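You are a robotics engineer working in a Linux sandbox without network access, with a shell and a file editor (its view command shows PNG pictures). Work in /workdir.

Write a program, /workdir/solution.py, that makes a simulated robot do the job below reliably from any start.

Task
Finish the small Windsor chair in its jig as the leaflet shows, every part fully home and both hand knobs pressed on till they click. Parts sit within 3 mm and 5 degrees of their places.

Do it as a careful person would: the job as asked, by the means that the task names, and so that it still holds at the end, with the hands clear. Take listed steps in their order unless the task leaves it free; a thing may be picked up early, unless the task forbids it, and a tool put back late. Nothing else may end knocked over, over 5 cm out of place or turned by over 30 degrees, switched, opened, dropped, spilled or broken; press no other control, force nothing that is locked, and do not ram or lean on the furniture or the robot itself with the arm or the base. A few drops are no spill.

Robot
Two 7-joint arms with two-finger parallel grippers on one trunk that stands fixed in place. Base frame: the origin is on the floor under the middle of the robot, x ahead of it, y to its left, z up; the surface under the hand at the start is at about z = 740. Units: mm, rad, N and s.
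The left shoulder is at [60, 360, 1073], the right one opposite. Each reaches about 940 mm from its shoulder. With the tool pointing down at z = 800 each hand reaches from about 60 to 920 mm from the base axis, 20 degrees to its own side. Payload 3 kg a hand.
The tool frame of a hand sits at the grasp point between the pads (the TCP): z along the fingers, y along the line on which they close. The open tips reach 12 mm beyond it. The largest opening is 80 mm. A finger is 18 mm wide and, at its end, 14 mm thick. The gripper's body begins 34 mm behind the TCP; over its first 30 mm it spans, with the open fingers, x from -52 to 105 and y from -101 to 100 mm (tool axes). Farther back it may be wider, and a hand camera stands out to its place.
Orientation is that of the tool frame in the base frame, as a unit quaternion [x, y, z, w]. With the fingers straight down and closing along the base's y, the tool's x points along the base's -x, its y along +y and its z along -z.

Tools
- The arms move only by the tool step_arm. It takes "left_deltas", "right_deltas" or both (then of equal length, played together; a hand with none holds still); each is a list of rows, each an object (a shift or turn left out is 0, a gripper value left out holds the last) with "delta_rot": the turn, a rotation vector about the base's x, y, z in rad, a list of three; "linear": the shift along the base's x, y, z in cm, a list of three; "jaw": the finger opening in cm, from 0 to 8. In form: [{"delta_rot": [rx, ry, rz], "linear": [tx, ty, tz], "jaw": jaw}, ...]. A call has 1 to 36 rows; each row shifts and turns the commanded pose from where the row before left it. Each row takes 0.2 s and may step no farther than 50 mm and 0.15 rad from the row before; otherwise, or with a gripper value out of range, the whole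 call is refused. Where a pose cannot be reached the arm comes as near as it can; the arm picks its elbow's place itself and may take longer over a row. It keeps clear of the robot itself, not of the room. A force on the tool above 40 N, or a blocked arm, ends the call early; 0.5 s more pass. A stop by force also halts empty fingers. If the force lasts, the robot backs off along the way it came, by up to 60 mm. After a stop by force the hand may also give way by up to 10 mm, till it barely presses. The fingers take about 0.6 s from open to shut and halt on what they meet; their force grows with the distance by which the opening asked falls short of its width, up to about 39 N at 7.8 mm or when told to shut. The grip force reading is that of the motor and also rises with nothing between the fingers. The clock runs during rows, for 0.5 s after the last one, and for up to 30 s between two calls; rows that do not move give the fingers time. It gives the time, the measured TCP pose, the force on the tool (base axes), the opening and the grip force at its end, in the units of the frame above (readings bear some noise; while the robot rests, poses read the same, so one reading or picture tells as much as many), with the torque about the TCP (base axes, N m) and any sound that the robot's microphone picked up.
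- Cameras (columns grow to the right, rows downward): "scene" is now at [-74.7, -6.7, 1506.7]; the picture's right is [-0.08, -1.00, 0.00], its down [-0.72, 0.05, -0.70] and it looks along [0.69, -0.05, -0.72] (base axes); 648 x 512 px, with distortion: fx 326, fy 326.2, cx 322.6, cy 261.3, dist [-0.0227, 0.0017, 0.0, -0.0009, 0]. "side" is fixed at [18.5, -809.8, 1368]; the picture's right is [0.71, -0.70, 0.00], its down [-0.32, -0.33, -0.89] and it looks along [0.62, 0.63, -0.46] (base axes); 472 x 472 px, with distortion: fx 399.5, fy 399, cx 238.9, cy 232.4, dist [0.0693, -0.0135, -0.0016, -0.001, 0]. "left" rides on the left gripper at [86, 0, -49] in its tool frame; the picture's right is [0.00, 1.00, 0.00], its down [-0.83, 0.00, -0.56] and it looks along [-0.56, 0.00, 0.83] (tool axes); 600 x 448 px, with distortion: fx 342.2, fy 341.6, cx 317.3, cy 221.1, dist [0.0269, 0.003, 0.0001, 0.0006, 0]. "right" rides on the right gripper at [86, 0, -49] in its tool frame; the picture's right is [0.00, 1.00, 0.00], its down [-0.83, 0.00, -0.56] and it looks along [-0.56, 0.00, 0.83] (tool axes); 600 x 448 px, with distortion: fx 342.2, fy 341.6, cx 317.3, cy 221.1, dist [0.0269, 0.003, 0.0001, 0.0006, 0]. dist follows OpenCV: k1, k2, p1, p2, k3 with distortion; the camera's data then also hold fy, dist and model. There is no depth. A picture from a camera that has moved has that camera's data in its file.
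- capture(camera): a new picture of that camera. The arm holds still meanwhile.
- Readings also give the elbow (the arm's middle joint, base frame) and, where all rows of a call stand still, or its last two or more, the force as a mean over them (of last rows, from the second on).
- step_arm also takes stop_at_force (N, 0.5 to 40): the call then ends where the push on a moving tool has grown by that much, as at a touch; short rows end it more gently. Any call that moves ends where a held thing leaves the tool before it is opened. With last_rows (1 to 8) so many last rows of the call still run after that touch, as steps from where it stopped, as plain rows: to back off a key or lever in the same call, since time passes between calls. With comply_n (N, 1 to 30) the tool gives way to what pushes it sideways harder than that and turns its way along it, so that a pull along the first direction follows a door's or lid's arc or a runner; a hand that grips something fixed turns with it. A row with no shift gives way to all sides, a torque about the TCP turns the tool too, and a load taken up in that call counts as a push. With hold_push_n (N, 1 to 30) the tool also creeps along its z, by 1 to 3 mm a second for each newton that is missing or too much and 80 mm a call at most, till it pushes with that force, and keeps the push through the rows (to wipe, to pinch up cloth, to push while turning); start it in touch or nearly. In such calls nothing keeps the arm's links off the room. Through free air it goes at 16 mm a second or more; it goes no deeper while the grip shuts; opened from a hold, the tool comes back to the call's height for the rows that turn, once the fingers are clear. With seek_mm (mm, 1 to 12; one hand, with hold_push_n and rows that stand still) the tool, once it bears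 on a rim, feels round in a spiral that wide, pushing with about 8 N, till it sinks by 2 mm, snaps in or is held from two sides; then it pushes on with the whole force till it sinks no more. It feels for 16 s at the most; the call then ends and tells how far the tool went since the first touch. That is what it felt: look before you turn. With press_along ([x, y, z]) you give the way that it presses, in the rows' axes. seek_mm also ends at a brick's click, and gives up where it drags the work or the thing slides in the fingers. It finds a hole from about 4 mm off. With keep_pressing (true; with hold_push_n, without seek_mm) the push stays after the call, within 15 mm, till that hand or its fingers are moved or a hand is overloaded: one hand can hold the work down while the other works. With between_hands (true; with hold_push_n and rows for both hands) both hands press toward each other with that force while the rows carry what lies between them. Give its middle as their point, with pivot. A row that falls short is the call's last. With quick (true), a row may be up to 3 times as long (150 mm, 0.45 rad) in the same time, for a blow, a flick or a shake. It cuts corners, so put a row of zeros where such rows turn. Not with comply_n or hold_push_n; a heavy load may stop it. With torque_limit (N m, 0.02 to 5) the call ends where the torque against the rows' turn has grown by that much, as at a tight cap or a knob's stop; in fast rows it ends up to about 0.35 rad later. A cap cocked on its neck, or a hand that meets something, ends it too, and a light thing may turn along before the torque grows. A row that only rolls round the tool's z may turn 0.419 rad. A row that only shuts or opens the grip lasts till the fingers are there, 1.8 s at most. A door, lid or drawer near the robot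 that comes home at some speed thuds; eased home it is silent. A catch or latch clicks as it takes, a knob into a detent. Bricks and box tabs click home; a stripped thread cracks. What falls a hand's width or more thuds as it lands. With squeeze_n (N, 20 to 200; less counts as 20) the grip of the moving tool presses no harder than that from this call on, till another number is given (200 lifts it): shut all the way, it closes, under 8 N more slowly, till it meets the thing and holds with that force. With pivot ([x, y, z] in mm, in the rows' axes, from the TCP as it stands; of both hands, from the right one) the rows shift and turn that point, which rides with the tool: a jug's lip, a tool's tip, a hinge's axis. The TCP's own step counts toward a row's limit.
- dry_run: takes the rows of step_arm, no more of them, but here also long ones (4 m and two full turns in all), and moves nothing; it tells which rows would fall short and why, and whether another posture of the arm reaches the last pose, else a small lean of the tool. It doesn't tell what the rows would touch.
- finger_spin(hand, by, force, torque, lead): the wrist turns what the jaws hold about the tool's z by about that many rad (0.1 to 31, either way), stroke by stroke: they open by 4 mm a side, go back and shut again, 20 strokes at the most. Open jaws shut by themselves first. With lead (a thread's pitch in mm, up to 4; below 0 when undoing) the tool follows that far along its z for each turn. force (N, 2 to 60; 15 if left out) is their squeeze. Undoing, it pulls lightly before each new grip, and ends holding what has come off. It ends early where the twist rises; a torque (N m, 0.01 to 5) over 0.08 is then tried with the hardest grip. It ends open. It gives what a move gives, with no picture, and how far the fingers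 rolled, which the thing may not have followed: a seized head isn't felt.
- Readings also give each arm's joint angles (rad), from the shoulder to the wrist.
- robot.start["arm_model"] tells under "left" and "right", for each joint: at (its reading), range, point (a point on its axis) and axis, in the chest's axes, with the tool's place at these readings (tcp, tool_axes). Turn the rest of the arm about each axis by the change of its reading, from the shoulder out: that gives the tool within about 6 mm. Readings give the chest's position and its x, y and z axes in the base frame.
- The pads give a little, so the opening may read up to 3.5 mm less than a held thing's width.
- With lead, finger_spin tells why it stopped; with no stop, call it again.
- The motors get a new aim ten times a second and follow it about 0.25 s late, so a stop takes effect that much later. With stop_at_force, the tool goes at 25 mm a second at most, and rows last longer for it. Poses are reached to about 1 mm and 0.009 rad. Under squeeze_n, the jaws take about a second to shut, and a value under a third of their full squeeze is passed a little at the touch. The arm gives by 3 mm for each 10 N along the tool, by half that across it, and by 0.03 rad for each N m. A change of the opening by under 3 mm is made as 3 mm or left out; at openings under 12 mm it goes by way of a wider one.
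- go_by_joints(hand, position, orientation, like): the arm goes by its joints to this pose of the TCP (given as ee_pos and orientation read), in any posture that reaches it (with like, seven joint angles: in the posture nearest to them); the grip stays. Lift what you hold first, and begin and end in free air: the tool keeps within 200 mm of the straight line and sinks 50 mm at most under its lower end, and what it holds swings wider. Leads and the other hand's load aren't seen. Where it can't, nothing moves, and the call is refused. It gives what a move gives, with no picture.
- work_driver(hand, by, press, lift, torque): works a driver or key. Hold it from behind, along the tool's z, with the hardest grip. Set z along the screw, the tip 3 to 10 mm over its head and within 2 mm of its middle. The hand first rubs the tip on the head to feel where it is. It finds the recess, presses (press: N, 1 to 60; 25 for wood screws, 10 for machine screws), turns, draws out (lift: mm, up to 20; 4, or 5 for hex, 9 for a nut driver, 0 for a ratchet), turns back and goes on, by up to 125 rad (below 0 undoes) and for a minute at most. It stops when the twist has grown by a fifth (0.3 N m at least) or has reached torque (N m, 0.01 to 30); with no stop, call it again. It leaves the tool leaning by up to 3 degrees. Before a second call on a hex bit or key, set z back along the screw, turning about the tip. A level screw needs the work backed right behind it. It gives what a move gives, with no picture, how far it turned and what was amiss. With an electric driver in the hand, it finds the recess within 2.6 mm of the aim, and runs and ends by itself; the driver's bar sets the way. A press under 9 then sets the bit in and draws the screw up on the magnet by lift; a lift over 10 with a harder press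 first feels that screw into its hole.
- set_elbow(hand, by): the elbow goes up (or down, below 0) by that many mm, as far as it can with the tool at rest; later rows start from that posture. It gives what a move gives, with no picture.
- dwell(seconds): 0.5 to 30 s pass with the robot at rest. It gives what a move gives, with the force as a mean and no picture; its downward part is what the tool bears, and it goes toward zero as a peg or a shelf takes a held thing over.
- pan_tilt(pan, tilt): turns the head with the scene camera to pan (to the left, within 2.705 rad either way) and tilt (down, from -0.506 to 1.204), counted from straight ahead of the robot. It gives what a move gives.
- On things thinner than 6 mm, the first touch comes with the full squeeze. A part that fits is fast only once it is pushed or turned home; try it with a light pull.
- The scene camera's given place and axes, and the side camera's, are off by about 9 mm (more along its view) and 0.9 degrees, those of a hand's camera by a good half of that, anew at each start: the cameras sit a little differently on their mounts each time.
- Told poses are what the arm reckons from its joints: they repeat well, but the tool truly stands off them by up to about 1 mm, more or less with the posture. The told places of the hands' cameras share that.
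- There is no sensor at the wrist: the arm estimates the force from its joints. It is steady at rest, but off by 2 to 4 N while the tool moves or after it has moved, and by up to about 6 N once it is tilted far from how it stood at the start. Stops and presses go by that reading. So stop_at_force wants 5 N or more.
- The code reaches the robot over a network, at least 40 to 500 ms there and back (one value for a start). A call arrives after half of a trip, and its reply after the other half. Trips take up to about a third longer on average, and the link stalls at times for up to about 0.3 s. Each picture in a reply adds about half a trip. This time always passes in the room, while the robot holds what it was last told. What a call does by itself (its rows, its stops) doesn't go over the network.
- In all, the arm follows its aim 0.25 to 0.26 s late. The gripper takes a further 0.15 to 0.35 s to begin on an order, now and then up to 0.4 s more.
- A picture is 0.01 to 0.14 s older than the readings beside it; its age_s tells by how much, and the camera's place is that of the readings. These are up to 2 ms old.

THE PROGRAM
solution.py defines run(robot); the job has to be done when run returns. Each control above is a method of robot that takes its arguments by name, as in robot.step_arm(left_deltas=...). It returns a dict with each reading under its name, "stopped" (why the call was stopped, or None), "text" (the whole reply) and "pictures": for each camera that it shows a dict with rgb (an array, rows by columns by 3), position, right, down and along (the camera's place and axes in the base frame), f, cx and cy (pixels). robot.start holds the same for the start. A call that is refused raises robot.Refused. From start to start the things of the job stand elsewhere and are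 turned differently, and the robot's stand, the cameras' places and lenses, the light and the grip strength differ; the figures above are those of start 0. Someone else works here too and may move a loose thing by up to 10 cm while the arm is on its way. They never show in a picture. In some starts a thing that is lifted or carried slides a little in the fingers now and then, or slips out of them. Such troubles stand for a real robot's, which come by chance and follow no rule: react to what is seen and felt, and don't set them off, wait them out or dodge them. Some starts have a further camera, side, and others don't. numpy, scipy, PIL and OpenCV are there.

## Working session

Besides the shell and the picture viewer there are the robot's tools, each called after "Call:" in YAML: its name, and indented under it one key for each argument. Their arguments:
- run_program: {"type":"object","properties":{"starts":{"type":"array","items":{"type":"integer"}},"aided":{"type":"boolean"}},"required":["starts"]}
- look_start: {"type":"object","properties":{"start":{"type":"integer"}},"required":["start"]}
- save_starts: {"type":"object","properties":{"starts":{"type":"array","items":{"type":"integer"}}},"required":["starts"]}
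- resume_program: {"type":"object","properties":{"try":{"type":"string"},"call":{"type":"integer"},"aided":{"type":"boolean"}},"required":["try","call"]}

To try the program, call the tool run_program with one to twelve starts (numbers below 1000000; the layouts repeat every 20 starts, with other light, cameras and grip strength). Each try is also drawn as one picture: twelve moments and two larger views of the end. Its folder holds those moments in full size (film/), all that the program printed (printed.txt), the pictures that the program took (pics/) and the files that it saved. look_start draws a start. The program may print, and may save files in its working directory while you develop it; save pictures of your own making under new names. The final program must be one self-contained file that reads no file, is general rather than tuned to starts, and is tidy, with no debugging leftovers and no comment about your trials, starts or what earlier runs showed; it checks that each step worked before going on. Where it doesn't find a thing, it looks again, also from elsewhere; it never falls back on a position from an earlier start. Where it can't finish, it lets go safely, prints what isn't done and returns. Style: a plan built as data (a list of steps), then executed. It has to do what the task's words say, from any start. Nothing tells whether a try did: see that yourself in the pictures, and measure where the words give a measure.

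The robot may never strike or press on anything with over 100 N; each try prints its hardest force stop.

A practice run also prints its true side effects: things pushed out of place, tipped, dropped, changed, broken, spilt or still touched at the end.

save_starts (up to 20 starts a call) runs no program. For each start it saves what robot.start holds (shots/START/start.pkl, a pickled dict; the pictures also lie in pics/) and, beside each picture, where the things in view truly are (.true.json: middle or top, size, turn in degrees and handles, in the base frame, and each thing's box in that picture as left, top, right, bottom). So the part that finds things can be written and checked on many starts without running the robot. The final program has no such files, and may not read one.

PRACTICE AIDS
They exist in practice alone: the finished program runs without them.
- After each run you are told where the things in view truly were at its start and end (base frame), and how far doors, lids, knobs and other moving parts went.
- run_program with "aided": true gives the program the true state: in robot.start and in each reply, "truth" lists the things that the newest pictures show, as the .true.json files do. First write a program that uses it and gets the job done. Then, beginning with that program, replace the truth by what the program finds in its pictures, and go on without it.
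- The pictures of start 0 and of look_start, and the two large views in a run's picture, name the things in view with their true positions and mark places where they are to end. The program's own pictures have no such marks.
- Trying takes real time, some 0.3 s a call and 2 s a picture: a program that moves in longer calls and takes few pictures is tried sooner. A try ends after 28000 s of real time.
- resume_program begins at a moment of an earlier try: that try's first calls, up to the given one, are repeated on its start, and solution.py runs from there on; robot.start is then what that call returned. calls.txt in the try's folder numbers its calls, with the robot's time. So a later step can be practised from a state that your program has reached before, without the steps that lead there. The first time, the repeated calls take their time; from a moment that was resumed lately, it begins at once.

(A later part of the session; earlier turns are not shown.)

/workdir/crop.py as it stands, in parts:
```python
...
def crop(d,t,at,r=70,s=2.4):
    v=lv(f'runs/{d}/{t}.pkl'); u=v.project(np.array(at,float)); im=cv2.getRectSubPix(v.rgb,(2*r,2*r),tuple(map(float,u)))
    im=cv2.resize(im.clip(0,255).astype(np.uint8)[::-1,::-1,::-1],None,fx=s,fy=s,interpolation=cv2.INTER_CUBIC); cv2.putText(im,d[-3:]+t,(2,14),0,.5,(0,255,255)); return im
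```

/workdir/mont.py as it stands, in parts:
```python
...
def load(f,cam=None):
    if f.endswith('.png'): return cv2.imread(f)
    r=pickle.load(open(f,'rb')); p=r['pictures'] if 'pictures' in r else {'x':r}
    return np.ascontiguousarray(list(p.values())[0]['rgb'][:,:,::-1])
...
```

Call:
run_program:
  starts: [329,330,331,332,333,334,335,336,337,338,339,340]

```text
start 329: the program ran to its end; ended at 907 s after 666 calls; force stops 0; side effects: none; picture: runs/046_start329/film.png
truly, at the start (base frame, mm): long spindle middle [640.0, 347.0, 835.0], turned -88.0 degrees; long spindle middle [641.0, 302.0, 835.0], turned -88.0 degrees; long spindle middle [643.0, 257.0, 835.0], turned -88.0 degrees; long spindle middle [644.0, 212.0, 835.0], turned -88.0 degrees; long spindle middle [645.0, 167.0, 835.0], turned -88.0 degrees; short spindle middle [586.0, 323.0, 789.0], turned -88.0 degrees; short spindle middle [587.0, 278.0, 789.0], turned -88.0 degrees; short spindle middle [588.0, 233.0, 789.0], turned -88.0 degrees; short spindle middle [589.0, 188.0, 789.0], turned -88.0 degrees; arm post middle [531.0, 299.0, 793.0], turned -88.0 degrees; arm post middle [534.0, 209.0, 793.0], turned -88.0 degrees; bent arm rail middle [646.0, -298.0, 758.0], turned -85.0 degrees; curved crest rail middle [484.0, -372.0, 755.0], turned -93.0 degrees; walnut leg wedge middle [449.0, 308.0, 759.0], turned -106.0 degrees; walnut leg wedge middle [438.0, 269.0, 759.0], turned -106.0 degrees; walnut leg wedge middle [427.0, 231.0, 759.0], turned -106.0 degrees
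truly, at the end (base frame, mm): long spindle middle [661.0, -20.0, 946.0], turned -96.0 degrees; long spindle middle [646.0, 7.0, 946.0], turned -117.0 degrees; long spindle middle [666.0, -50.0, 946.0], turned -179.0 degrees; long spindle middle [661.0, -80.0, 946.0], turned 174.0 degrees; long spindle middle [646.0, -106.0, 946.0], turned -160.0 degrees; short spindle middle [618.0, -128.0, 900.0], turned 36.0 degrees; short spindle middle [618.0, 29.0, 900.0], turned -1.0 degrees; short spindle middle [584.0, 38.0, 900.0], turned -120.0 degrees; short spindle middle [584.0, -138.0, 900.0], turned -36.0 degrees; arm post middle [542.0, 38.0, 905.0], turned -108.0 degrees; arm post middle [542.0, -138.0, 904.0], turned -96.0 degrees; bent arm rail middle [599.0, -50.0, 937.0], turned -90.0 degrees; curved crest rail middle [649.0, -50.0, 1035.0], turned -90.0 degrees; walnut leg wedge middle [520.0, 2.0, 878.0], turned -90.0 degrees; walnut leg wedge middle [520.0, -102.0, 878.0], turned -90.0 degrees; walnut leg wedge middle [604.0, -14.0, 877.0], turned -90.0 degrees
The chair is finished.

start 330: the program ran to its end; ended at 870 s after 648 calls; force stops 0; side effects: none; picture: runs/046_start330/film.png
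truly, at the start (base frame, mm): long spindle middle [685.0, 253.0, 835.0], turned -99.0 degrees; long spindle middle [678.0, 209.0, 835.0], turned -99.0 degrees; long spindle middle [671.0, 164.0, 835.0], turned -99.0 degrees; long spindle middle [665.0, 120.0, 835.0], turned -99.0 degrees; long spindle middle [658.0, 75.0, 835.0], turned -99.0 degrees; short spindle middle [627.0, 239.0, 789.0], turned -99.0 degrees; short spindle middle [620.0, 195.0, 789.0], turned -99.0 degrees; short spindle middle [614.0, 150.0, 789.0], turned -99.0 degrees; short spindle middle [607.0, 106.0, 789.0], turned -99.0 degrees; arm post middle [569.0, 225.0, 793.0], turned -99.0 degrees; arm post middle [556.0, 136.0, 793.0], turned -99.0 degrees; bent arm rail middle [605.0, -422.0, 752.0], turned -171.0 degrees; curved crest rail middle [441.0, -397.0, 755.0], turned -92.0 degrees; walnut leg wedge middle [426.0, 281.0, 759.0], turned -127.0 degrees; walnut leg wedge middle [401.0, 249.0, 759.0], turned -127.0 degrees; walnut leg wedge middle [377.0, 218.0, 759.0], turned -127.0 degrees
truly, at the end (base frame, mm): long spindle middle [596.0, -44.0, 946.0], turned -130.0 degrees; long spindle middle [611.0, -70.0, 946.0], turned -158.0 degrees; long spindle middle [616.0, -100.0, 946.0], turned 176.0 degrees; long spindle middle [611.0, -131.0, 946.0], turned 156.0 degrees; long spindle middle [596.0, -157.0, 946.0], turned -158.0 degrees; short spindle middle [568.0, -179.0, 900.0], turned 23.0 degrees; short spindle middle [568.0, -22.0, 900.0], turned -13.0 degrees; short spindle middle [534.0, -12.0, 900.0], turned -120.0 degrees; short spindle middle [534.0, -188.0, 900.0], turned -37.0 degrees; arm post middle [492.0, -12.0, 905.0], turned -122.0 degrees; arm post middle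 [492.0, -188.0, 905.0], turned -99.0 degrees; bent arm rail middle [549.0, -100.0, 937.0], turned -90.0 degrees; curved crest rail middle [599.0, -101.0, 1035.0], turned -90.0 degrees; walnut leg wedge middle [554.0, -136.0, 877.0], turned -90.0 degrees; walnut leg wedge middle [554.0, -64.0, 877.0], turned -90.0 degrees; walnut leg wedge middle [470.0, -153.0, 878.0], turned -90.0 degrees
The chair is finished.

start 331: the program ran to its end; ended at 929 s after 664 calls; force stops 0; side effects: none; picture: runs/046_start331/film.png
truly, at the start (base frame, mm): long spindle middle [735.0, 253.0, 835.0], turned -92.0 degrees; long spindle middle [734.0, 208.0, 835.0], turned -92.0 degrees; long spindle middle [732.0, 163.0, 835.0], turned -92.0 degrees; long spindle middle [731.0, 118.0, 835.0], turned -92.0 degrees; long spindle middle [730.0, 73.0, 835.0], turned -92.0 degrees; short spindle middle [679.0, 232.0, 789.0], turned -92.0 degrees; short spindle middle [678.0, 187.0, 789.0], turned -92.0 degrees; short spindle middle [677.0, 142.0, 789.0], turned -92.0 degrees; short spindle middle [676.0, 97.0, 789.0], turned -92.0 degrees; arm post middle [624.0, 211.0, 793.0], turned -92.0 degrees; arm post middle [621.0, 121.0, 793.0], turned -92.0 degrees; bent arm rail middle [694.0, -383.0, 749.0], turned 60.0 degrees; curved crest rail middle [464.0, -330.0, 755.0], turned -93.0 degrees; walnut leg wedge middle [498.0, 271.0, 759.0], turned -88.0 degrees; walnut leg wedge middle [499.0, 231.0, 759.0], turned -88.0 degrees; walnut leg wedge middle [500.0, 191.0, 759.0], turned -88.0 degrees
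truly, at the end (base frame, mm): long spindle middle [711.0, -70.0, 946.0], turned -118.0 degrees; long spindle middle [696.0, -44.0, 946.0], turned -104.0 degrees; long spindle middle [716.0, -100.0, 946.0], turned -179.0 degrees; long spindle middle [711.0, -130.0, 946.0], turned 172.0 degrees; long spindle middle [696.0, -157.0, 946.0], turned -135.0 degrees; short spindle middle [668.0, -178.0, 900.0], turned 8.0 degrees; short spindle middle [669.0, -22.0, 900.0], turned -26.0 degrees; short spindle middle [634.0, -188.0, 900.0], turned -10.0 degrees; arm post middle [593.0, -12.0, 904.0], turned -109.0 degrees; arm post middle [592.0, -188.0, 904.0], turned -91.0 degrees; bent arm rail middle [649.0, -100.0, 937.0], turned -90.0 degrees; curved crest rail middle [699.0, -100.0, 1035.0], turned -90.0 degrees; walnut leg wedge middle [570.0, -48.0, 878.0], turned -91.0 degrees; walnut leg wedge middle [570.0, -152.0, 878.0], turned -90.0 degrees; walnut leg wedge middle [654.0, -64.0, 877.0], turned -90.0 degrees; walnut leg wedge middle [654.0, -136.0, 877.0], turned -90.0 degrees
The chair is finished.

start 332: the program ran to its end; ended at 1137 s after 676 calls; force stops 0; side effects: none; picture: runs/046_start332/film.png
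truly, at the start (base frame, mm): long spindle middle [611.0, 227.0, 835.0], turned -93.0 degrees; long spindle middle [609.0, 182.0, 835.0], turned -93.0 degrees; long spindle middle [606.0, 137.0, 835.0], turned -93.0 degrees; long spindle middle [604.0, 92.0, 835.0], turned -93.0 degrees; long spindle middle [601.0, 48.0, 835.0], turned -93.0 degrees; short spindle middle [555.0, 208.0, 789.0], turned -93.0 degrees; short spindle middle [553.0, 163.0, 789.0], turned -93.0 degrees; short spindle middle [550.0, 118.0, 789.0], turned -93.0 degrees; short spindle middle [548.0, 73.0, 789.0], turned -93.0 degrees; arm post middle [499.0, 188.0, 793.0], turned -93.0 degrees; arm post middle [494.0, 98.0, 793.0], turned -93.0 degrees; bent arm rail middle [609.0, -470.0, 754.0], turned 88.0 degrees; curved crest rail middle [411.0, -514.0, 755.0], turned 146.0 degrees; walnut leg wedge middle [388.0, 130.0, 759.0], turned -85.0 degrees; walnut leg wedge middle [392.0, 90.0, 759.0], turned -85.0 degrees; walnut leg wedge middle [396.0, 50.0, 759.0], turned -85.0 degrees
truly, at the end (base frame, mm): long spindle middle [666.0, -149.0, 946.0], turned -128.0 degrees; long spindle middle [661.0, -119.0, 946.0], turned -116.0 degrees; long spindle middle [645.0, -93.0, 946.0], turned -108.0 degrees; long spindle middle [661.0, -179.0, 946.0], turned -90.0 degrees; long spindle middle [646.0, -206.0, 946.0], turned -130.0 degrees; short spindle middle [618.0, -228.0, 900.0], turned 11.0 degrees; short spindle middle [618.0, -71.0, 900.0], turned -7.0 degrees; short spindle middle [584.0, -237.0, 900.0], turned -11.0 degrees; short spindle middle [584.0, -62.0, 900.0], turned -80.0 degrees; arm post middle [542.0, -62.0, 904.0], turned -116.0 degrees; arm post middle [542.0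, -238.0, 904.0], turned -100.0 degrees; bent arm rail middle [599.0, -150.0, 937.0], turned -90.0 degrees; curved crest rail middle [649.0, -149.0, 1035.0], turned -89.0 degrees; walnut leg wedge middle [520.0, -98.0, 878.0], turned -91.0 degrees; walnut leg wedge middle [520.0, -202.0, 878.0], turned -90.0 degrees; walnut leg wedge middle [604.0, -114.0, 877.0], turned -90.0 degrees
The chair is finished.

start 333: the program ran to its end; ended at 987 s after 666 calls; force stops 0; side effects: none; picture: runs/046_start333/film.png
truly, at the start (base frame, mm): long spindle middle [664.0, 256.0, 835.0], turned -104.0 degrees; long spindle middle [653.0, 212.0, 835.0], turned -104.0 degrees; long spindle middle [642.0, 169.0, 835.0], turned -104.0 degrees; long spindle middle [631.0, 125.0, 835.0], turned -104.0 degrees; long spindle middle [620.0, 81.0, 835.0], turned -104.0 degrees; short spindle middle [605.0, 248.0, 789.0], turned -104.0 degrees; short spindle middle [594.0, 204.0, 789.0], turned -104.0 degrees; short spindle middle [583.0, 160.0, 789.0], turned -104.0 degrees; short spindle middle [573.0, 117.0, 789.0], turned -104.0 degrees; arm post middle [547.0, 239.0, 793.0], turned -104.0 degrees; arm post middle [525.0, 152.0, 793.0], turned -104.0 degrees; bent arm rail middle [621.0, -367.0, 758.0], turned -88.0 degrees; curved crest rail middle [435.0, -494.0, 755.0], turned -165.0 degrees; walnut leg wedge middle [417.0, 284.0, 759.0], turned -93.0 degrees; walnut leg wedge middle [415.0, 244.0, 759.0], turned -93.0 degrees; walnut leg wedge middle [412.0, 204.0, 759.0], turned -93.0 degrees
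truly, at the end (base frame, mm): long spindle middle [646.0, -44.0, 946.0], turned -125.0 degrees; long spindle middle [661.0, -70.0, 946.0], turned -161.0 degrees; long spindle middle [666.0, -100.0, 946.0], turned -163.0 degrees; long spindle middle [661.0, -130.0, 946.0], turned 173.0 degrees; long spindle middle [646.0, -157.0, 946.0], turned -145.0 degrees; short spindle middle [618.0, -178.0, 900.0], turned 22.0 degrees; short spindle middle [618.0, -22.0, 900.0], turned -1.0 degrees; short spindle middle [584.0, -188.0, 900.0], turned -6.0 degrees; short spindle middle [584.0, -12.0, 900.0], turned -80.0 degrees; arm post middle [542.0, -12.0, 904.0], turned -130.0 degrees; arm post middle [542.0, -188.0, 904.0], turned -100.0 degrees; bent arm rail middle [599.0, -100.0, 937.0], turned -90.0 degrees; curved crest rail middle [649.0, -100.0, 1035.0], turned -90.0 degrees; walnut leg wedge middle [520.0, -48.0, 878.0], turned -90.0 degrees; walnut leg wedge middle [520.0, -152.0, 878.0], turned -89.0 degrees; walnut leg wedge middle [604.0, -64.0, 877.0], turned -90.0 degrees
The chair is finished.

start 334: the program ran to its end; ended at 957 s after 717 calls; force stops 0; side effects: none; picture: runs/046_start334/film.png
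truly, at the start (base frame, mm): long spindle middle [543.0, 323.0, 835.0], turned -88.0 degrees; long spindle middle [545.0, 278.0, 835.0], turned -88.0 degrees; long spindle middle [546.0, 233.0, 835.0], turned -88.0 degrees; long spindle middle [548.0, 188.0, 835.0], turned -88.0 degrees; long spindle middle [549.0, 143.0, 835.0], turned -88.0 degrees; short spindle middle [489.0, 298.0, 789.0], turned -88.0 degrees; short spindle middle [491.0, 253.0, 789.0], turned -88.0 degrees; short spindle middle [492.0, 208.0, 789.0], turned -88.0 degrees; short spindle middle [494.0, 164.0, 789.0], turned -88.0 degrees; arm post middle [435.0, 274.0, 793.0], turned -88.0 degrees; arm post middle [438.0, 184.0, 793.0], turned -88.0 degrees; bent arm rail middle [592.0, -384.0, 756.0], turned 173.0 degrees; curved crest rail middle [421.0, -296.0, 755.0], turned -74.0 degrees; walnut leg wedge middle [338.0, 286.0, 759.0], turned -73.0 degrees; walnut leg wedge middle [349.0, 247.0, 759.0], turned -73.0 degrees; walnut leg wedge middle [361.0, 209.0, 759.0], turned -73.0 degrees
truly, at the end (base frame, mm): long spindle middle [612.0, -81.0, 946.0], turned -138.0 degrees; long spindle middle [617.0, -51.0, 946.0], turned -119.0 degrees; long spindle middle [612.0, -21.0, 946.0], turned -99.0 degrees; long spindle middle [596.0, 6.0, 946.0], turned -94.0 degrees; long spindle middle [597.0, -107.0, 946.0], turned -80.0 degrees; short spindle middle [569.0, -129.0, 900.0], turned 28.0 degrees; short spindle middle [569.0, 28.0, 900.0], turned -26.0 degrees; short spindle middle [535.0, 37.0, 900.0], turned -119.0 degrees; short spindle middle [535.0, -139.0, 900.0], turned -43.0 degrees; arm post middle [493.0, 37.0, 904.0], turned -108.0 degrees; arm post middle [493.0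, -139.0, 904.0], turned -98.0 degrees; bent arm rail middle [550.0, -51.0, 937.0], turned -90.0 degrees; curved crest rail middle [600.0, -50.0, 1035.0], turned -90.0 degrees; walnut leg wedge middle [555.0, -87.0, 877.0], turned -91.0 degrees; walnut leg wedge middle [471.0, -102.0, 878.0], turned -90.0 degrees; walnut leg wedge middle [555.0, -15.0, 877.0], turned -90.0 degrees
The chair is finished.

start 335: the program ran to its end; ended at 1274 s after 773 calls; force stops 0; side effects: none; picture: runs/046_start335/film.png
truly, at the start (base frame, mm): long spindle middle [500.0, 433.0, 835.0], turned -68.0 degrees; long spindle middle [517.0, 391.0, 835.0], turned -68.0 degrees; long spindle middle [533.0, 349.0, 835.0], turned -68.0 degrees; long spindle middle [550.0, 308.0, 835.0], turned -68.0 degrees; long spindle middle [567.0, 266.0, 835.0], turned -68.0 degrees; short spindle middle [457.0, 392.0, 789.0], turned -68.0 degrees; short spindle middle [474.0, 350.0, 789.0], turned -68.0 degrees; short spindle middle [491.0, 308.0, 789.0], turned -68.0 degrees; short spindle middle [507.0, 266.0, 789.0], turned -68.0 degrees; arm post middle [415.0, 350.0, 793.0], turned -68.0 degrees; arm post middle [448.0, 267.0, 793.0], turned -68.0 degrees; bent arm rail middle [534.0, -245.0, 758.0], turned -93.0 degrees; curved crest rail middle [334.0, -166.0, 755.0], turned -62.0 degrees; walnut leg wedge middle [306.0, 420.0, 759.0], turned -88.0 degrees; walnut leg wedge middle [307.0, 380.0, 759.0], turned -88.0 degrees; walnut leg wedge middle [308.0, 340.0, 759.0], turned -88.0 degrees
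truly, at the end (base frame, mm): long spindle middle [545.0, 107.0, 946.0], turned -122.0 degrees; long spindle middle [561.0, 80.0, 946.0], turned -162.0 degrees; long spindle middle [566.0, 50.0, 946.0], turned 180.0 degrees; long spindle middle [561.0, 20.0, 946.0], turned -39.0 degrees; long spindle middle [546.0, -7.0, 946.0], turned -73.0 degrees; short spindle middle [518.0, -28.0, 900.0], turned 40.0 degrees; short spindle middle [518.0, 128.0, 900.0], turned -4.0 degrees; short spindle middle [484.0, -38.0, 900.0], turned -15.0 degrees; short spindle middle [484.0, 138.0, 900.0], turned -133.0 degrees; arm post middle [442.0, -38.0, 904.0], turned -87.0 degrees; arm post middle [442.0, 138.0, 905.0], turned -121.0 degrees; bent arm rail middle [499.0, 50.0, 937.0], turned -90.0 degrees; curved crest rail middle [549.0, 50.0, 1035.0], turned -90.0 degrees; walnut leg wedge middle [420.0, 102.0, 878.0], turned -90.0 degrees; walnut leg wedge middle [420.0, -2.0, 878.0], turned -90.0 degrees; walnut leg wedge middle [504.0, 86.0, 877.0], turned -90.0 degrees
crest rail: the crest rail slipped out of the fingers
The chair is finished.

start 336: the program ran to its end; ended at 1034 s after 657 calls; force stops 0; side effects: none; picture: runs/046_start336/film.png
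truly, at the start (base frame, mm): long spindle middle [579.0, 332.0, 835.0], turned -75.0 degrees; long spindle middle [591.0, 289.0, 835.0], turned -75.0 degrees; long spindle middle [602.0, 245.0, 835.0], turned -75.0 degrees; long spindle middle [614.0, 202.0, 835.0], turned -75.0 degrees; long spindle middle [625.0, 158.0, 835.0], turned -75.0 degrees; short spindle middle [532.0, 296.0, 789.0], turned -75.0 degrees; short spindle middle [543.0, 253.0, 789.0], turned -75.0 degrees; short spindle middle [555.0, 209.0, 789.0], turned -75.0 degrees; short spindle middle [567.0, 166.0, 789.0], turned -75.0 degrees; arm post middle [484.0, 260.0, 793.0], turned -75.0 degrees; arm post middle [508.0, 173.0, 793.0], turned -75.0 degrees; bent arm rail middle [655.0, -363.0, 751.0], turned -128.0 degrees; curved crest rail middle [485.0, -330.0, 755.0], turned -90.0 degrees; walnut leg wedge middle [408.0, 322.0, 759.0], turned -90.0 degrees; walnut leg wedge middle [408.0, 282.0, 759.0], turned -90.0 degrees; walnut leg wedge middle [408.0, 242.0, 759.0], turned -90.0 degrees
truly, at the end (base frame, mm): long spindle middle [661.0, -80.0, 946.0], turned -139.0 degrees; long spindle middle [666.0, -50.0, 946.0], turned -117.0 degrees; long spindle middle [661.0, -20.0, 946.0], turned -94.0 degrees; long spindle middle [646.0, 6.0, 946.0], turned -90.0 degrees; long spindle middle [646.0, -107.0, 946.0], turned -59.0 degrees; short spindle middle [618.0, -129.0, 900.0], turned 36.0 degrees; short spindle middle [618.0, 28.0, 900.0], turned -30.0 degrees; short spindle middle [584.0, -138.0, 900.0], turned -14.0 degrees; short spindle middle [584.0, 38.0, 900.0], turned 32.0 degrees; arm post middle [542.0, 38.0, 904.0], turned -88.0 degrees; arm post middle [542.0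, -138.0, 904.0], turned -80.0 degrees; bent arm rail middle [599.0, -50.0, 937.0], turned -90.0 degrees; curved crest rail middle [649.0, -50.0, 1035.0], turned -90.0 degrees; walnut leg wedge middle [604.0, -14.0, 877.0], turned -90.0 degrees; walnut leg wedge middle [521.0, 2.0, 878.0], turned -90.0 degrees; walnut leg wedge middle [520.0, -102.0, 878.0], turned -90.0 degrees
The chair is finished.

start 337: the program ran to its end; ended at 1019 s after 646 calls; force stops 0; side effects: none; picture: runs/046_start337/film.png
truly, at the start (base frame, mm): long spindle middle [786.0, 404.0, 835.0], turned -89.0 degrees; long spindle middle [787.0, 359.0, 835.0], turned -89.0 degrees; long spindle middle [788.0, 314.0, 835.0], turned -89.0 degrees; long spindle middle [790.0, 269.0, 835.0], turned -89.0 degrees; long spindle middle [791.0, 224.0, 835.0], turned -89.0 degrees; short spindle middle [732.0, 380.0, 789.0], turned -89.0 degrees; short spindle middle [733.0, 335.0, 789.0], turned -89.0 degrees; short spindle middle [734.0, 290.0, 789.0], turned -89.0 degrees; short spindle middle [735.0, 245.0, 789.0], turned -89.0 degrees; arm post middle [677.0, 356.0, 793.0], turned -89.0 degrees; arm post middle [680.0, 266.0, 793.0], turned -89.0 degrees; bent arm rail middle [790.0, -284.0, 752.0], turned 40.0 degrees; curved crest rail middle [509.0, -249.0, 755.0], turned -91.0 degrees; walnut leg wedge middle [609.0, 350.0, 759.0], turned -109.0 degrees; walnut leg wedge middle [596.0, 312.0, 759.0], turned -109.0 degrees; walnut leg wedge middle [583.0, 274.0, 759.0], turned -109.0 degrees
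truly, at the end (base frame, mm): long spindle middle [746.0, 57.0, 946.0], turned -112.0 degrees; long spindle middle [761.0, 30.0, 946.0], turned -149.0 degrees; long spindle middle [766.0, 0.0, 946.0], turned -170.0 degrees; long spindle middle [761.0, -30.0, 946.0], turned -180.0 degrees; long spindle middle [746.0, -56.0, 946.0], turned -124.0 degrees; short spindle middle [718.0, -78.0, 900.0], turned 28.0 degrees; short spindle middle [718.0, 78.0, 900.0], turned -22.0 degrees; short spindle middle [684.0, -88.0, 900.0], turned -5.0 degrees; short spindle middle [684.0, 88.0, 900.0], turned -108.0 degrees; arm post middle [642.0, 88.0, 904.0], turned -120.0 degrees; arm post middle [642.0, -88.0, 904.0], turned -97.0 degrees; bent arm rail middle [699.0, 0.0, 937.0], turned -90.0 degrees; curved crest rail middle [748.0, 1.0, 1035.0], turned -90.0 degrees; walnut leg wedge middle [620.0, 52.0, 878.0], turned -90.0 degrees; walnut leg wedge middle [620.0, -52.0, 878.0], turned -90.0 degrees; walnut leg wedge middle [704.0, 36.0, 877.0], turned -90.0 degrees
The chair is finished.

start 338: the program ran to its end; ended at 952 s after 711 calls; force stops 0; side effects: none; picture: runs/046_start338/film.png
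truly, at the start (base frame, mm): long spindle middle [606.0, 326.0, 835.0], turned -114.0 degrees; long spindle middle [588.0, 285.0, 835.0], turned -114.0 degrees; long spindle middle [570.0, 244.0, 835.0], turned -114.0 degrees; long spindle middle [551.0, 203.0, 835.0], turned -114.0 degrees; long spindle middle [533.0, 162.0, 835.0], turned -114.0 degrees; short spindle middle [547.0, 328.0, 789.0], turned -114.0 degrees; short spindle middle [529.0, 287.0, 789.0], turned -114.0 degrees; short spindle middle [510.0, 246.0, 789.0], turned -114.0 degrees; short spindle middle [492.0, 205.0, 789.0], turned -114.0 degrees; arm post middle [488.0, 330.0, 793.0], turned -114.0 degrees; arm post middle [451.0, 248.0, 793.0], turned -114.0 degrees; bent arm rail middle [557.0, -279.0, 758.0], turned -95.0 degrees; curved crest rail middle [348.0, -169.0, 755.0], turned -92.0 degrees; walnut leg wedge middle [359.0, 298.0, 759.0], turned -99.0 degrees; walnut leg wedge middle [353.0, 259.0, 759.0], turned -99.0 degrees; walnut leg wedge middle [346.0, 219.0, 759.0], turned -99.0 degrees
truly, at the end (base frame, mm): long spindle middle [595.0, 57.0, 946.0], turned -142.0 degrees; long spindle middle [610.0, 31.0, 946.0], turned -169.0 degrees; long spindle middle [616.0, 0.0, 946.0], turned 180.0 degrees; long spindle middle [610.0, -30.0, 946.0], turned 155.0 degrees; long spindle middle [595.0, -56.0, 946.0], turned -163.0 degrees; short spindle middle [568.0, -78.0, 900.0], turned 35.0 degrees; short spindle middle [567.0, 79.0, 900.0], turned -25.0 degrees; short spindle middle [533.0, 88.0, 900.0], turned -119.0 degrees; short spindle middle [534.0, -87.0, 900.0], turned -39.0 degrees; arm post middle [492.0, -87.0, 904.0], turned -160.0 degrees; arm post middle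 [492.0, 89.0, 905.0], turned -127.0 degrees; bent arm rail middle [549.0, 1.0, 937.0], turned -90.0 degrees; curved crest rail middle [598.0, 0.0, 1035.0], turned -91.0 degrees; walnut leg wedge middle [469.0, 52.0, 878.0], turned -89.0 degrees; walnut leg wedge middle [469.0, -51.0, 878.0], turned -90.0 degrees; walnut leg wedge middle [553.0, 37.0, 877.0], turned -90.0 degrees
The chair is finished.

start 339: the program ran to its end; ended at 1096 s after 686 calls; force stops 0; side effects: none; picture: runs/046_start339/film.png
truly, at the start (base frame, mm): long spindle middle [640.0, 261.0, 835.0], turned -101.0 degrees; long spindle middle [631.0, 217.0, 835.0], turned -101.0 degrees; long spindle middle [623.0, 173.0, 835.0], turned -101.0 degrees; long spindle middle [614.0, 129.0, 835.0], turned -101.0 degrees; long spindle middle [605.0, 85.0, 835.0], turned -101.0 degrees; short spindle middle [582.0, 250.0, 789.0], turned -101.0 degrees; short spindle middle [573.0, 206.0, 789.0], turned -101.0 degrees; short spindle middle [564.0, 162.0, 789.0], turned -101.0 degrees; short spindle middle [556.0, 117.0, 789.0], turned -101.0 degrees; arm post middle [524.0, 238.0, 793.0], turned -101.0 degrees; arm post middle [506.0, 150.0, 793.0], turned -101.0 degrees; bent arm rail middle [533.0, -424.0, 758.0], turned -75.0 degrees; curved crest rail middle [360.0, -305.0, 755.0], turned -93.0 degrees; walnut leg wedge middle [388.0, 260.0, 759.0], turned -96.0 degrees; walnut leg wedge middle [383.0, 220.0, 759.0], turned -96.0 degrees; walnut leg wedge middle [379.0, 180.0, 759.0], turned -96.0 degrees
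truly, at the end (base frame, mm): long spindle middle [596.0, -44.0, 946.0], turned -131.0 degrees; long spindle middle [611.0, -70.0, 946.0], turned -160.0 degrees; long spindle middle [616.0, -100.0, 946.0], turned -177.0 degrees; long spindle middle [611.0, -130.0, 946.0], turned 154.0 degrees; long spindle middle [595.0, -157.0, 946.0], turned -158.0 degrees; short spindle middle [568.0, -179.0, 900.0], turned 25.0 degrees; short spindle middle [568.0, -22.0, 900.0], turned -11.0 degrees; short spindle middle [534.0, -188.0, 900.0], turned -38.0 degrees; arm post middle [492.0, -12.0, 904.0], turned -130.0 degrees; arm post middle [492.0, -188.0, 904.0], turned -98.0 degrees; bent arm rail middle [549.0, -100.0, 937.0], turned -90.0 degrees; curved crest rail middle [598.0, -100.0, 1035.0], turned -90.0 degrees; walnut leg wedge middle [470.0, -48.0, 878.0], turned -90.0 degrees; walnut leg wedge middle [470.0, -152.0, 878.0], turned -90.0 degrees; walnut leg wedge middle [554.0, -64.0, 877.0], turned -90.0 degrees; walnut leg wedge middle [554.0, -137.0, 878.0], turned -90.0 degrees
The chair is finished.

start 340: the program ran to its end; ended at 952 s after 714 calls; force stops 0; side effects: none; picture: runs/046_start340/film.png
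truly, at the start (base frame, mm): long spindle middle [726.0, 285.0, 835.0], turned -64.0 degrees; long spindle middle [746.0, 244.0, 835.0], turned -64.0 degrees; long spindle middle [766.0, 204.0, 835.0], turned -64.0 degrees; long spindle middle [787.0, 164.0, 835.0], turned -64.0 degrees; long spindle middle [807.0, 123.0, 835.0], turned -64.0 degrees; short spindle middle [687.0, 240.0, 789.0], turned -64.0 degrees; short spindle middle [707.0, 200.0, 789.0], turned -64.0 degrees; short spindle middle [727.0, 159.0, 789.0], turned -64.0 degrees; short spindle middle [747.0, 119.0, 789.0], turned -64.0 degrees; arm post middle [648.0, 195.0, 793.0], turned -64.0 degrees; arm post middle [688.0, 115.0, 793.0], turned -64.0 degrees; bent arm rail middle [688.0, -339.0, 753.0], turned -11.0 degrees; curved crest rail middle [453.0, -155.0, 755.0], turned -80.0 degrees; walnut leg wedge middle [521.0, 166.0, 759.0], turned -122.0 degrees; walnut leg wedge middle [500.0, 132.0, 759.0], turned -122.0 degrees; walnut leg wedge middle [479.0, 98.0, 759.0], turned -122.0 degrees
truly, at the end (base frame, mm): long spindle middle [695.0, -157.0, 946.0], turned -97.0 degrees; long spindle middle [716.0, -101.0, 946.0], turned -120.0 degrees; long spindle middle [711.0, -70.0, 946.0], turned -108.0 degrees; long spindle middle [696.0, -44.0, 946.0], turned -76.0 degrees; long spindle middle [711.0, -131.0, 946.0], turned -178.0 degrees; short spindle middle [668.0, -179.0, 900.0], turned 4.0 degrees; short spindle middle [668.0, -22.0, 900.0], turned -27.0 degrees; short spindle middle [634.0, -188.0, 900.0], turned -16.0 degrees; short spindle middle [634.0, -13.0, 900.0], turned -77.0 degrees; arm post middle [592.0, -188.0, 905.0], turned -90.0 degrees; arm post middle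 [592.0, -12.0, 904.0], turned -39.0 degrees; bent arm rail middle [649.0, -100.0, 937.0], turned -90.0 degrees; curved crest rail middle [699.0, -100.0, 1035.0], turned -90.0 degrees; walnut leg wedge middle [654.0, -136.0, 877.0], turned -90.0 degrees; walnut leg wedge middle [654.0, -65.0, 877.0], turned -90.0 degrees; walnut leg wedge middle [570.0, -152.0, 878.0], turned -90.0 degrees
hand knob 1 of 2: the hand knob isn't where it was
The chair is finished.
```

```bash
cd /workdir; python - <<'E'
from PIL import Image, ImageDraw
import glob
W=Image.new('RGB',(1800,4*448))
for i,n in enumerate(range(329,341)):
    fs=sorted(glob.glob(f'runs/046_start{n}/pics/*_[lr]*.png'),key=lambda f:int(f.split('/')[-1].split('_')[0]))
    im=Image.open(fs[-1]).convert('RGB').rotate(180); ImageDraw.Draw(im).text((5,5),f'{n} {fs[-1].split("/")[-1]}',fill=(255,255,0))
    W.paste(im,(600*(i%3),448*(i//3)))
W.save('v.png')
E
tail -3 runs/046_start335/calls.txt; cat runs/046_start335/printed.txt; cmp solution.py runs/046_start335/solution.py && echo same
```

```text
771 1271.1 s step_arm
772 1271.4 s dry_run
773 1274.2 s step_arm
crest rail: the crest rail slipped out of the fingers
The chair is finished.
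same
```

View /workdir/v.png

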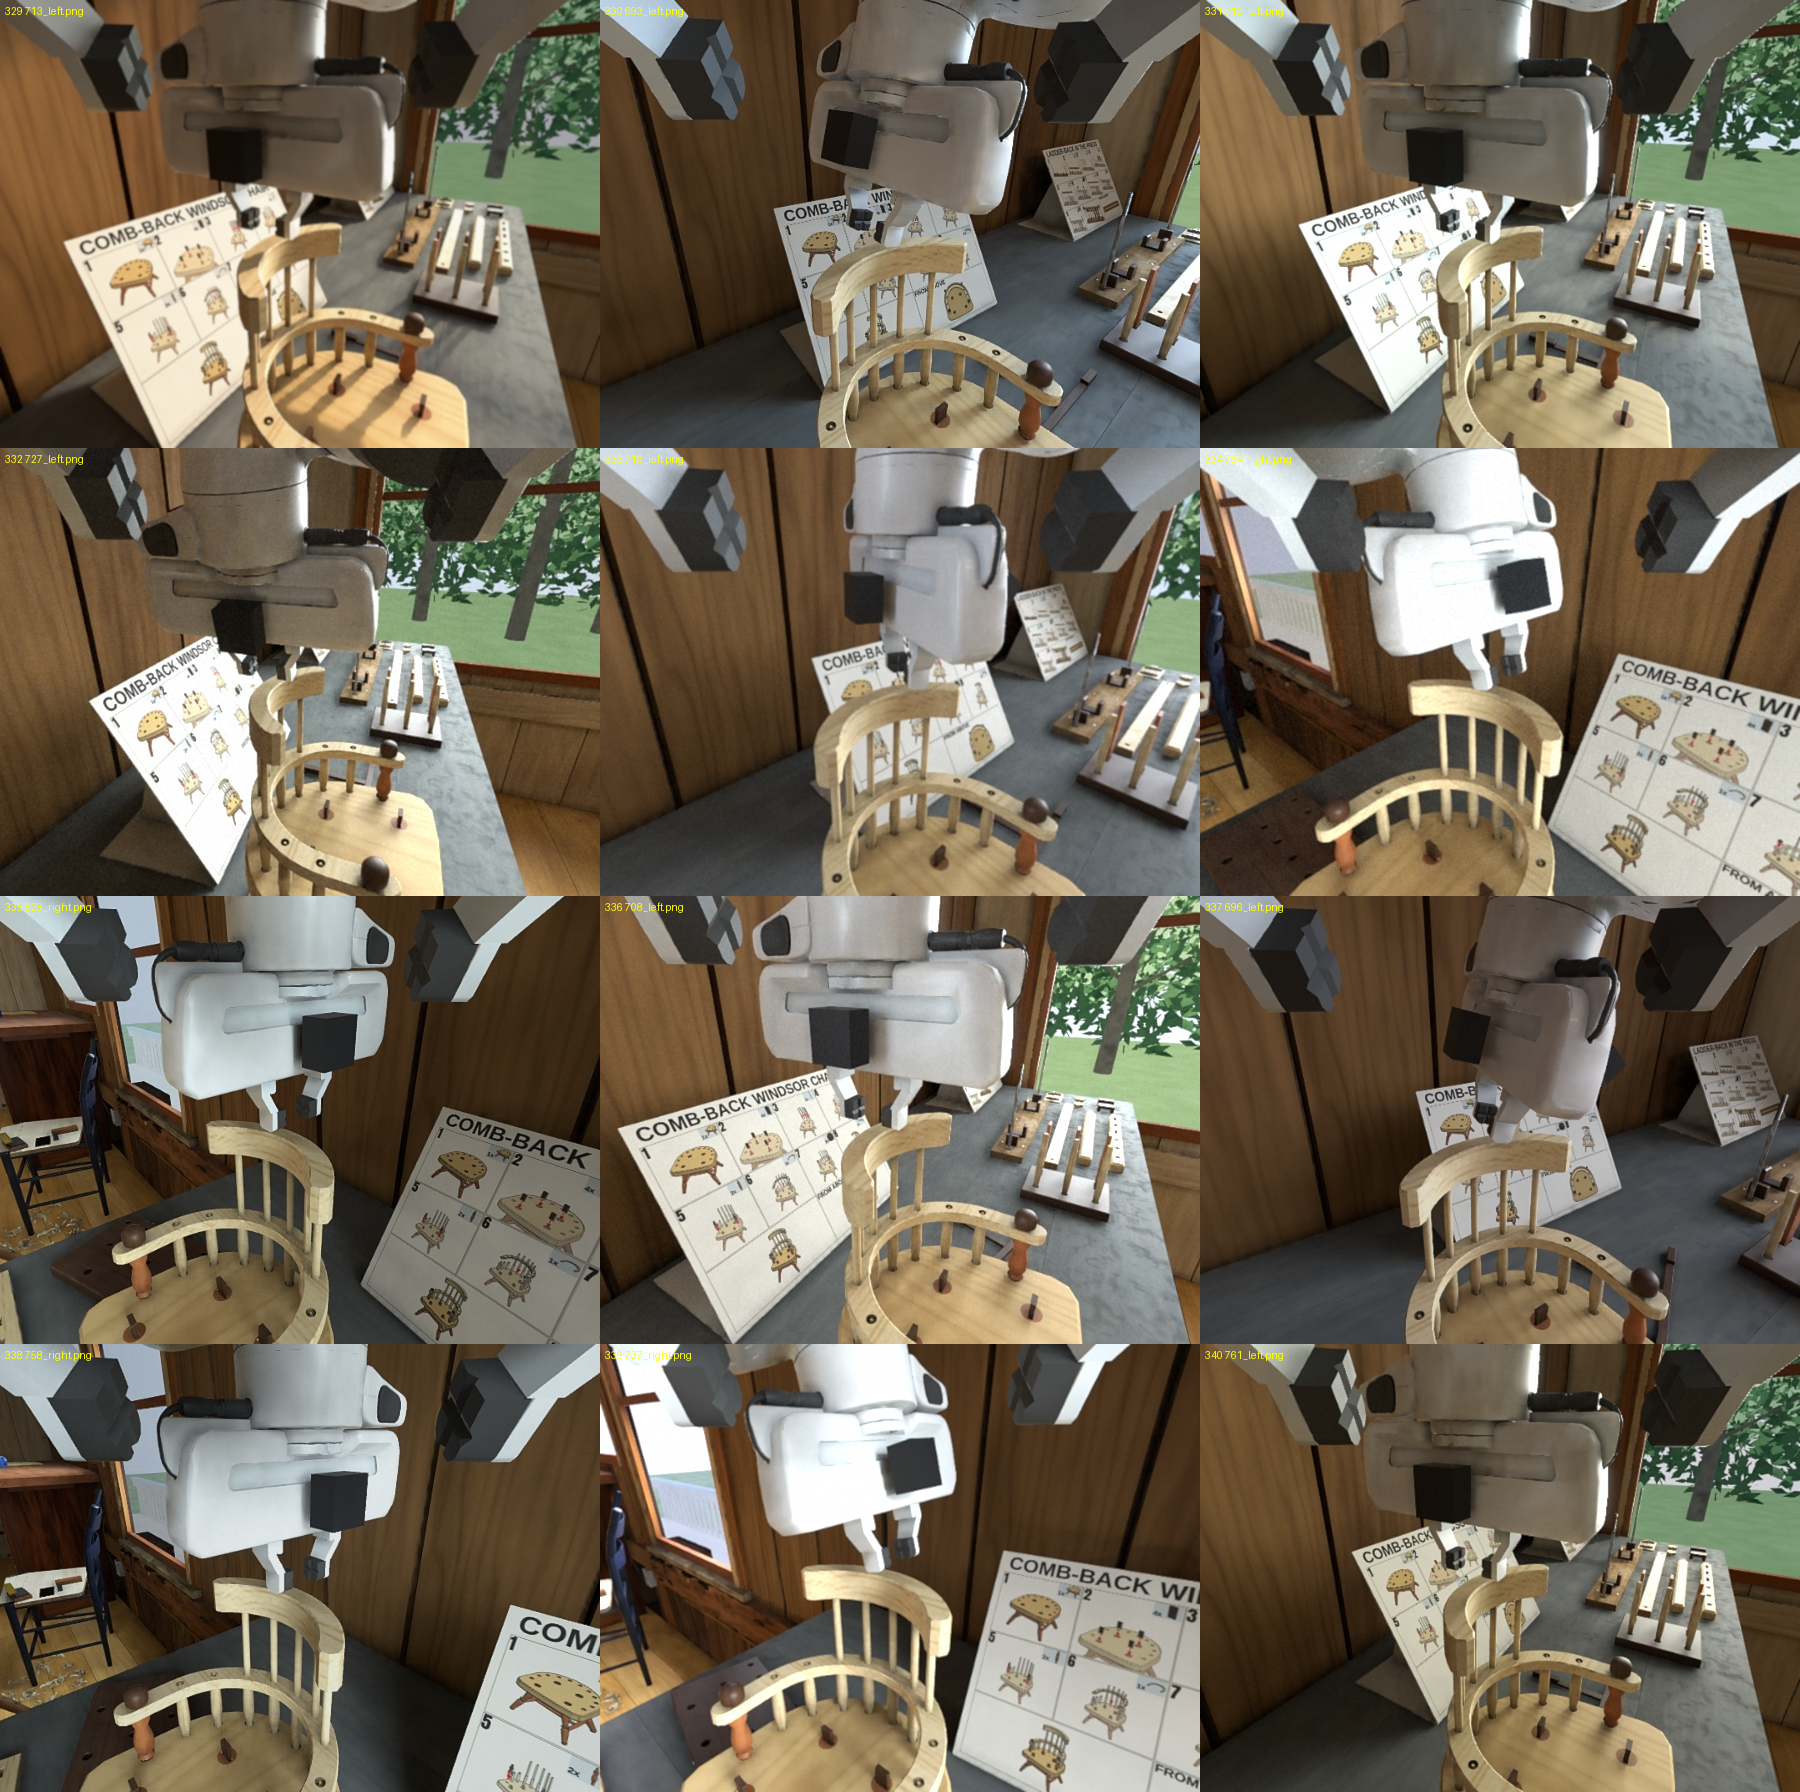

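View /workdir/runs/046_start335/film.png

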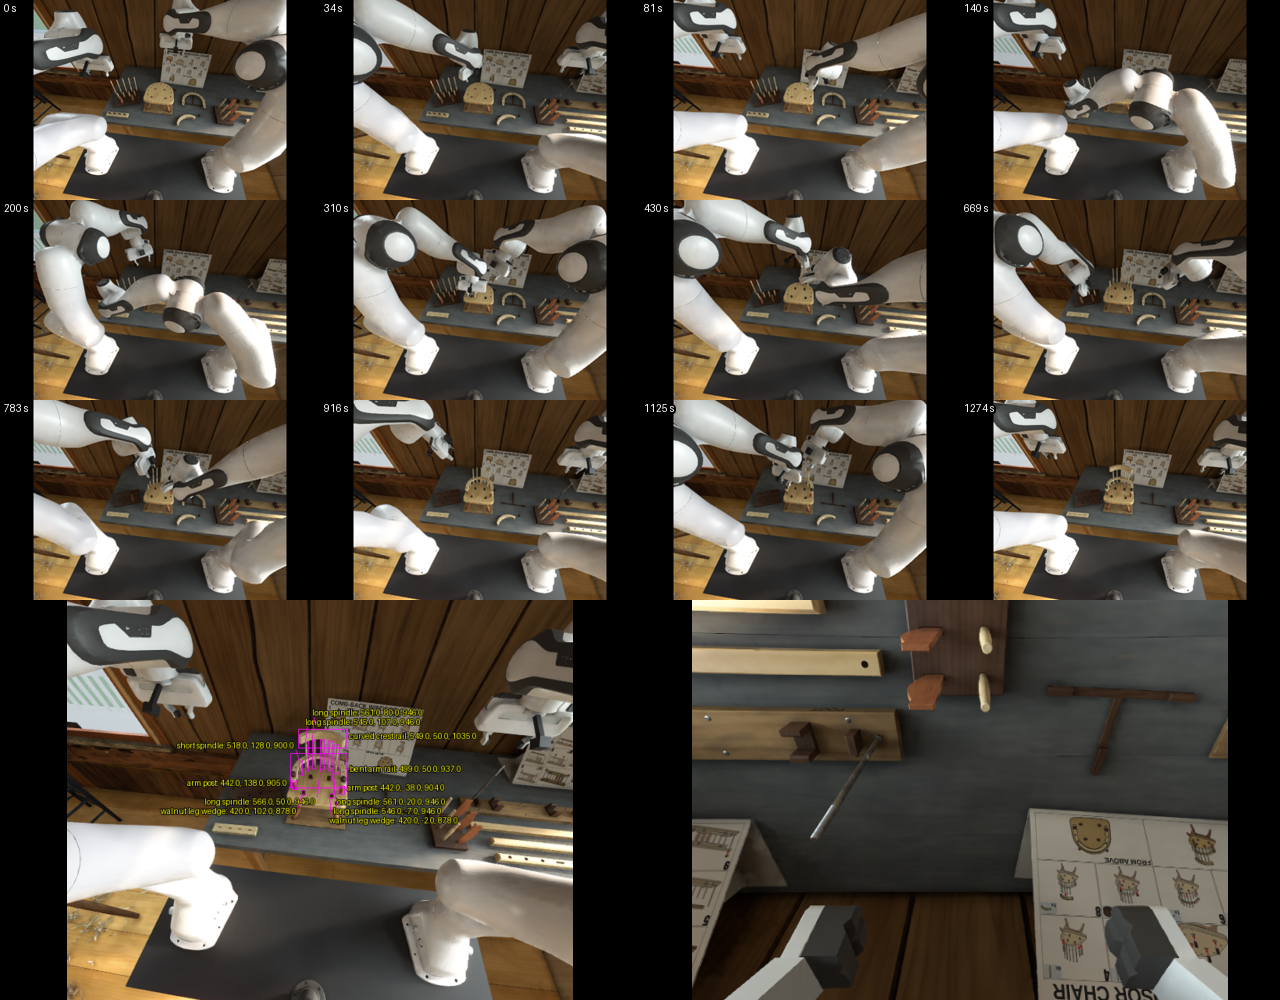

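```bash
cd /workdir; python - <<'E'
from PIL import Image, ImageDraw
import glob, json, numpy as np
seats={329:(562,-50),330:(512,-100),331:(612,-100),332:(562,-150),333:(562,-100),334:(512,-50),335:(462,50),336:(562,-50),337:(662,0),338:(512,0),339:(512,-100),340:(612,-100)}
W=Image.new('RGB',(1800,3*480))
for i,(n,(x,y)) in enumerate(seats.items()):
    im=Image.open(sorted(glob.glob(f'runs/046_start{n}/film/*.png'))[-1]).convert('RGB')
    c=json.load(open(f'runs/046_start{n}/pics/000_scene.json'))
    d=np.array([x+10,y,920.])-c['position']; z=d@c['along']; s=im.size[0]/648
    u=(c['cx']+c['f']*(d@c['right'])/z)*s; v=(c['cy']+c['f']*(d@c['down'])/z)*s
    cr=im.crop((int(u-60*s),int(v-64*s),int(u+60*s),int(v+64*s))).resize((450,480),Image.LANCZOS); ImageDraw.Draw(cr).text((5,5),str(n),fill=(255,255,0))
    W.paste(cr,(450*(i%4),480*(i//4)))
W.save('v.png')
E
```

```text
(no output)
```

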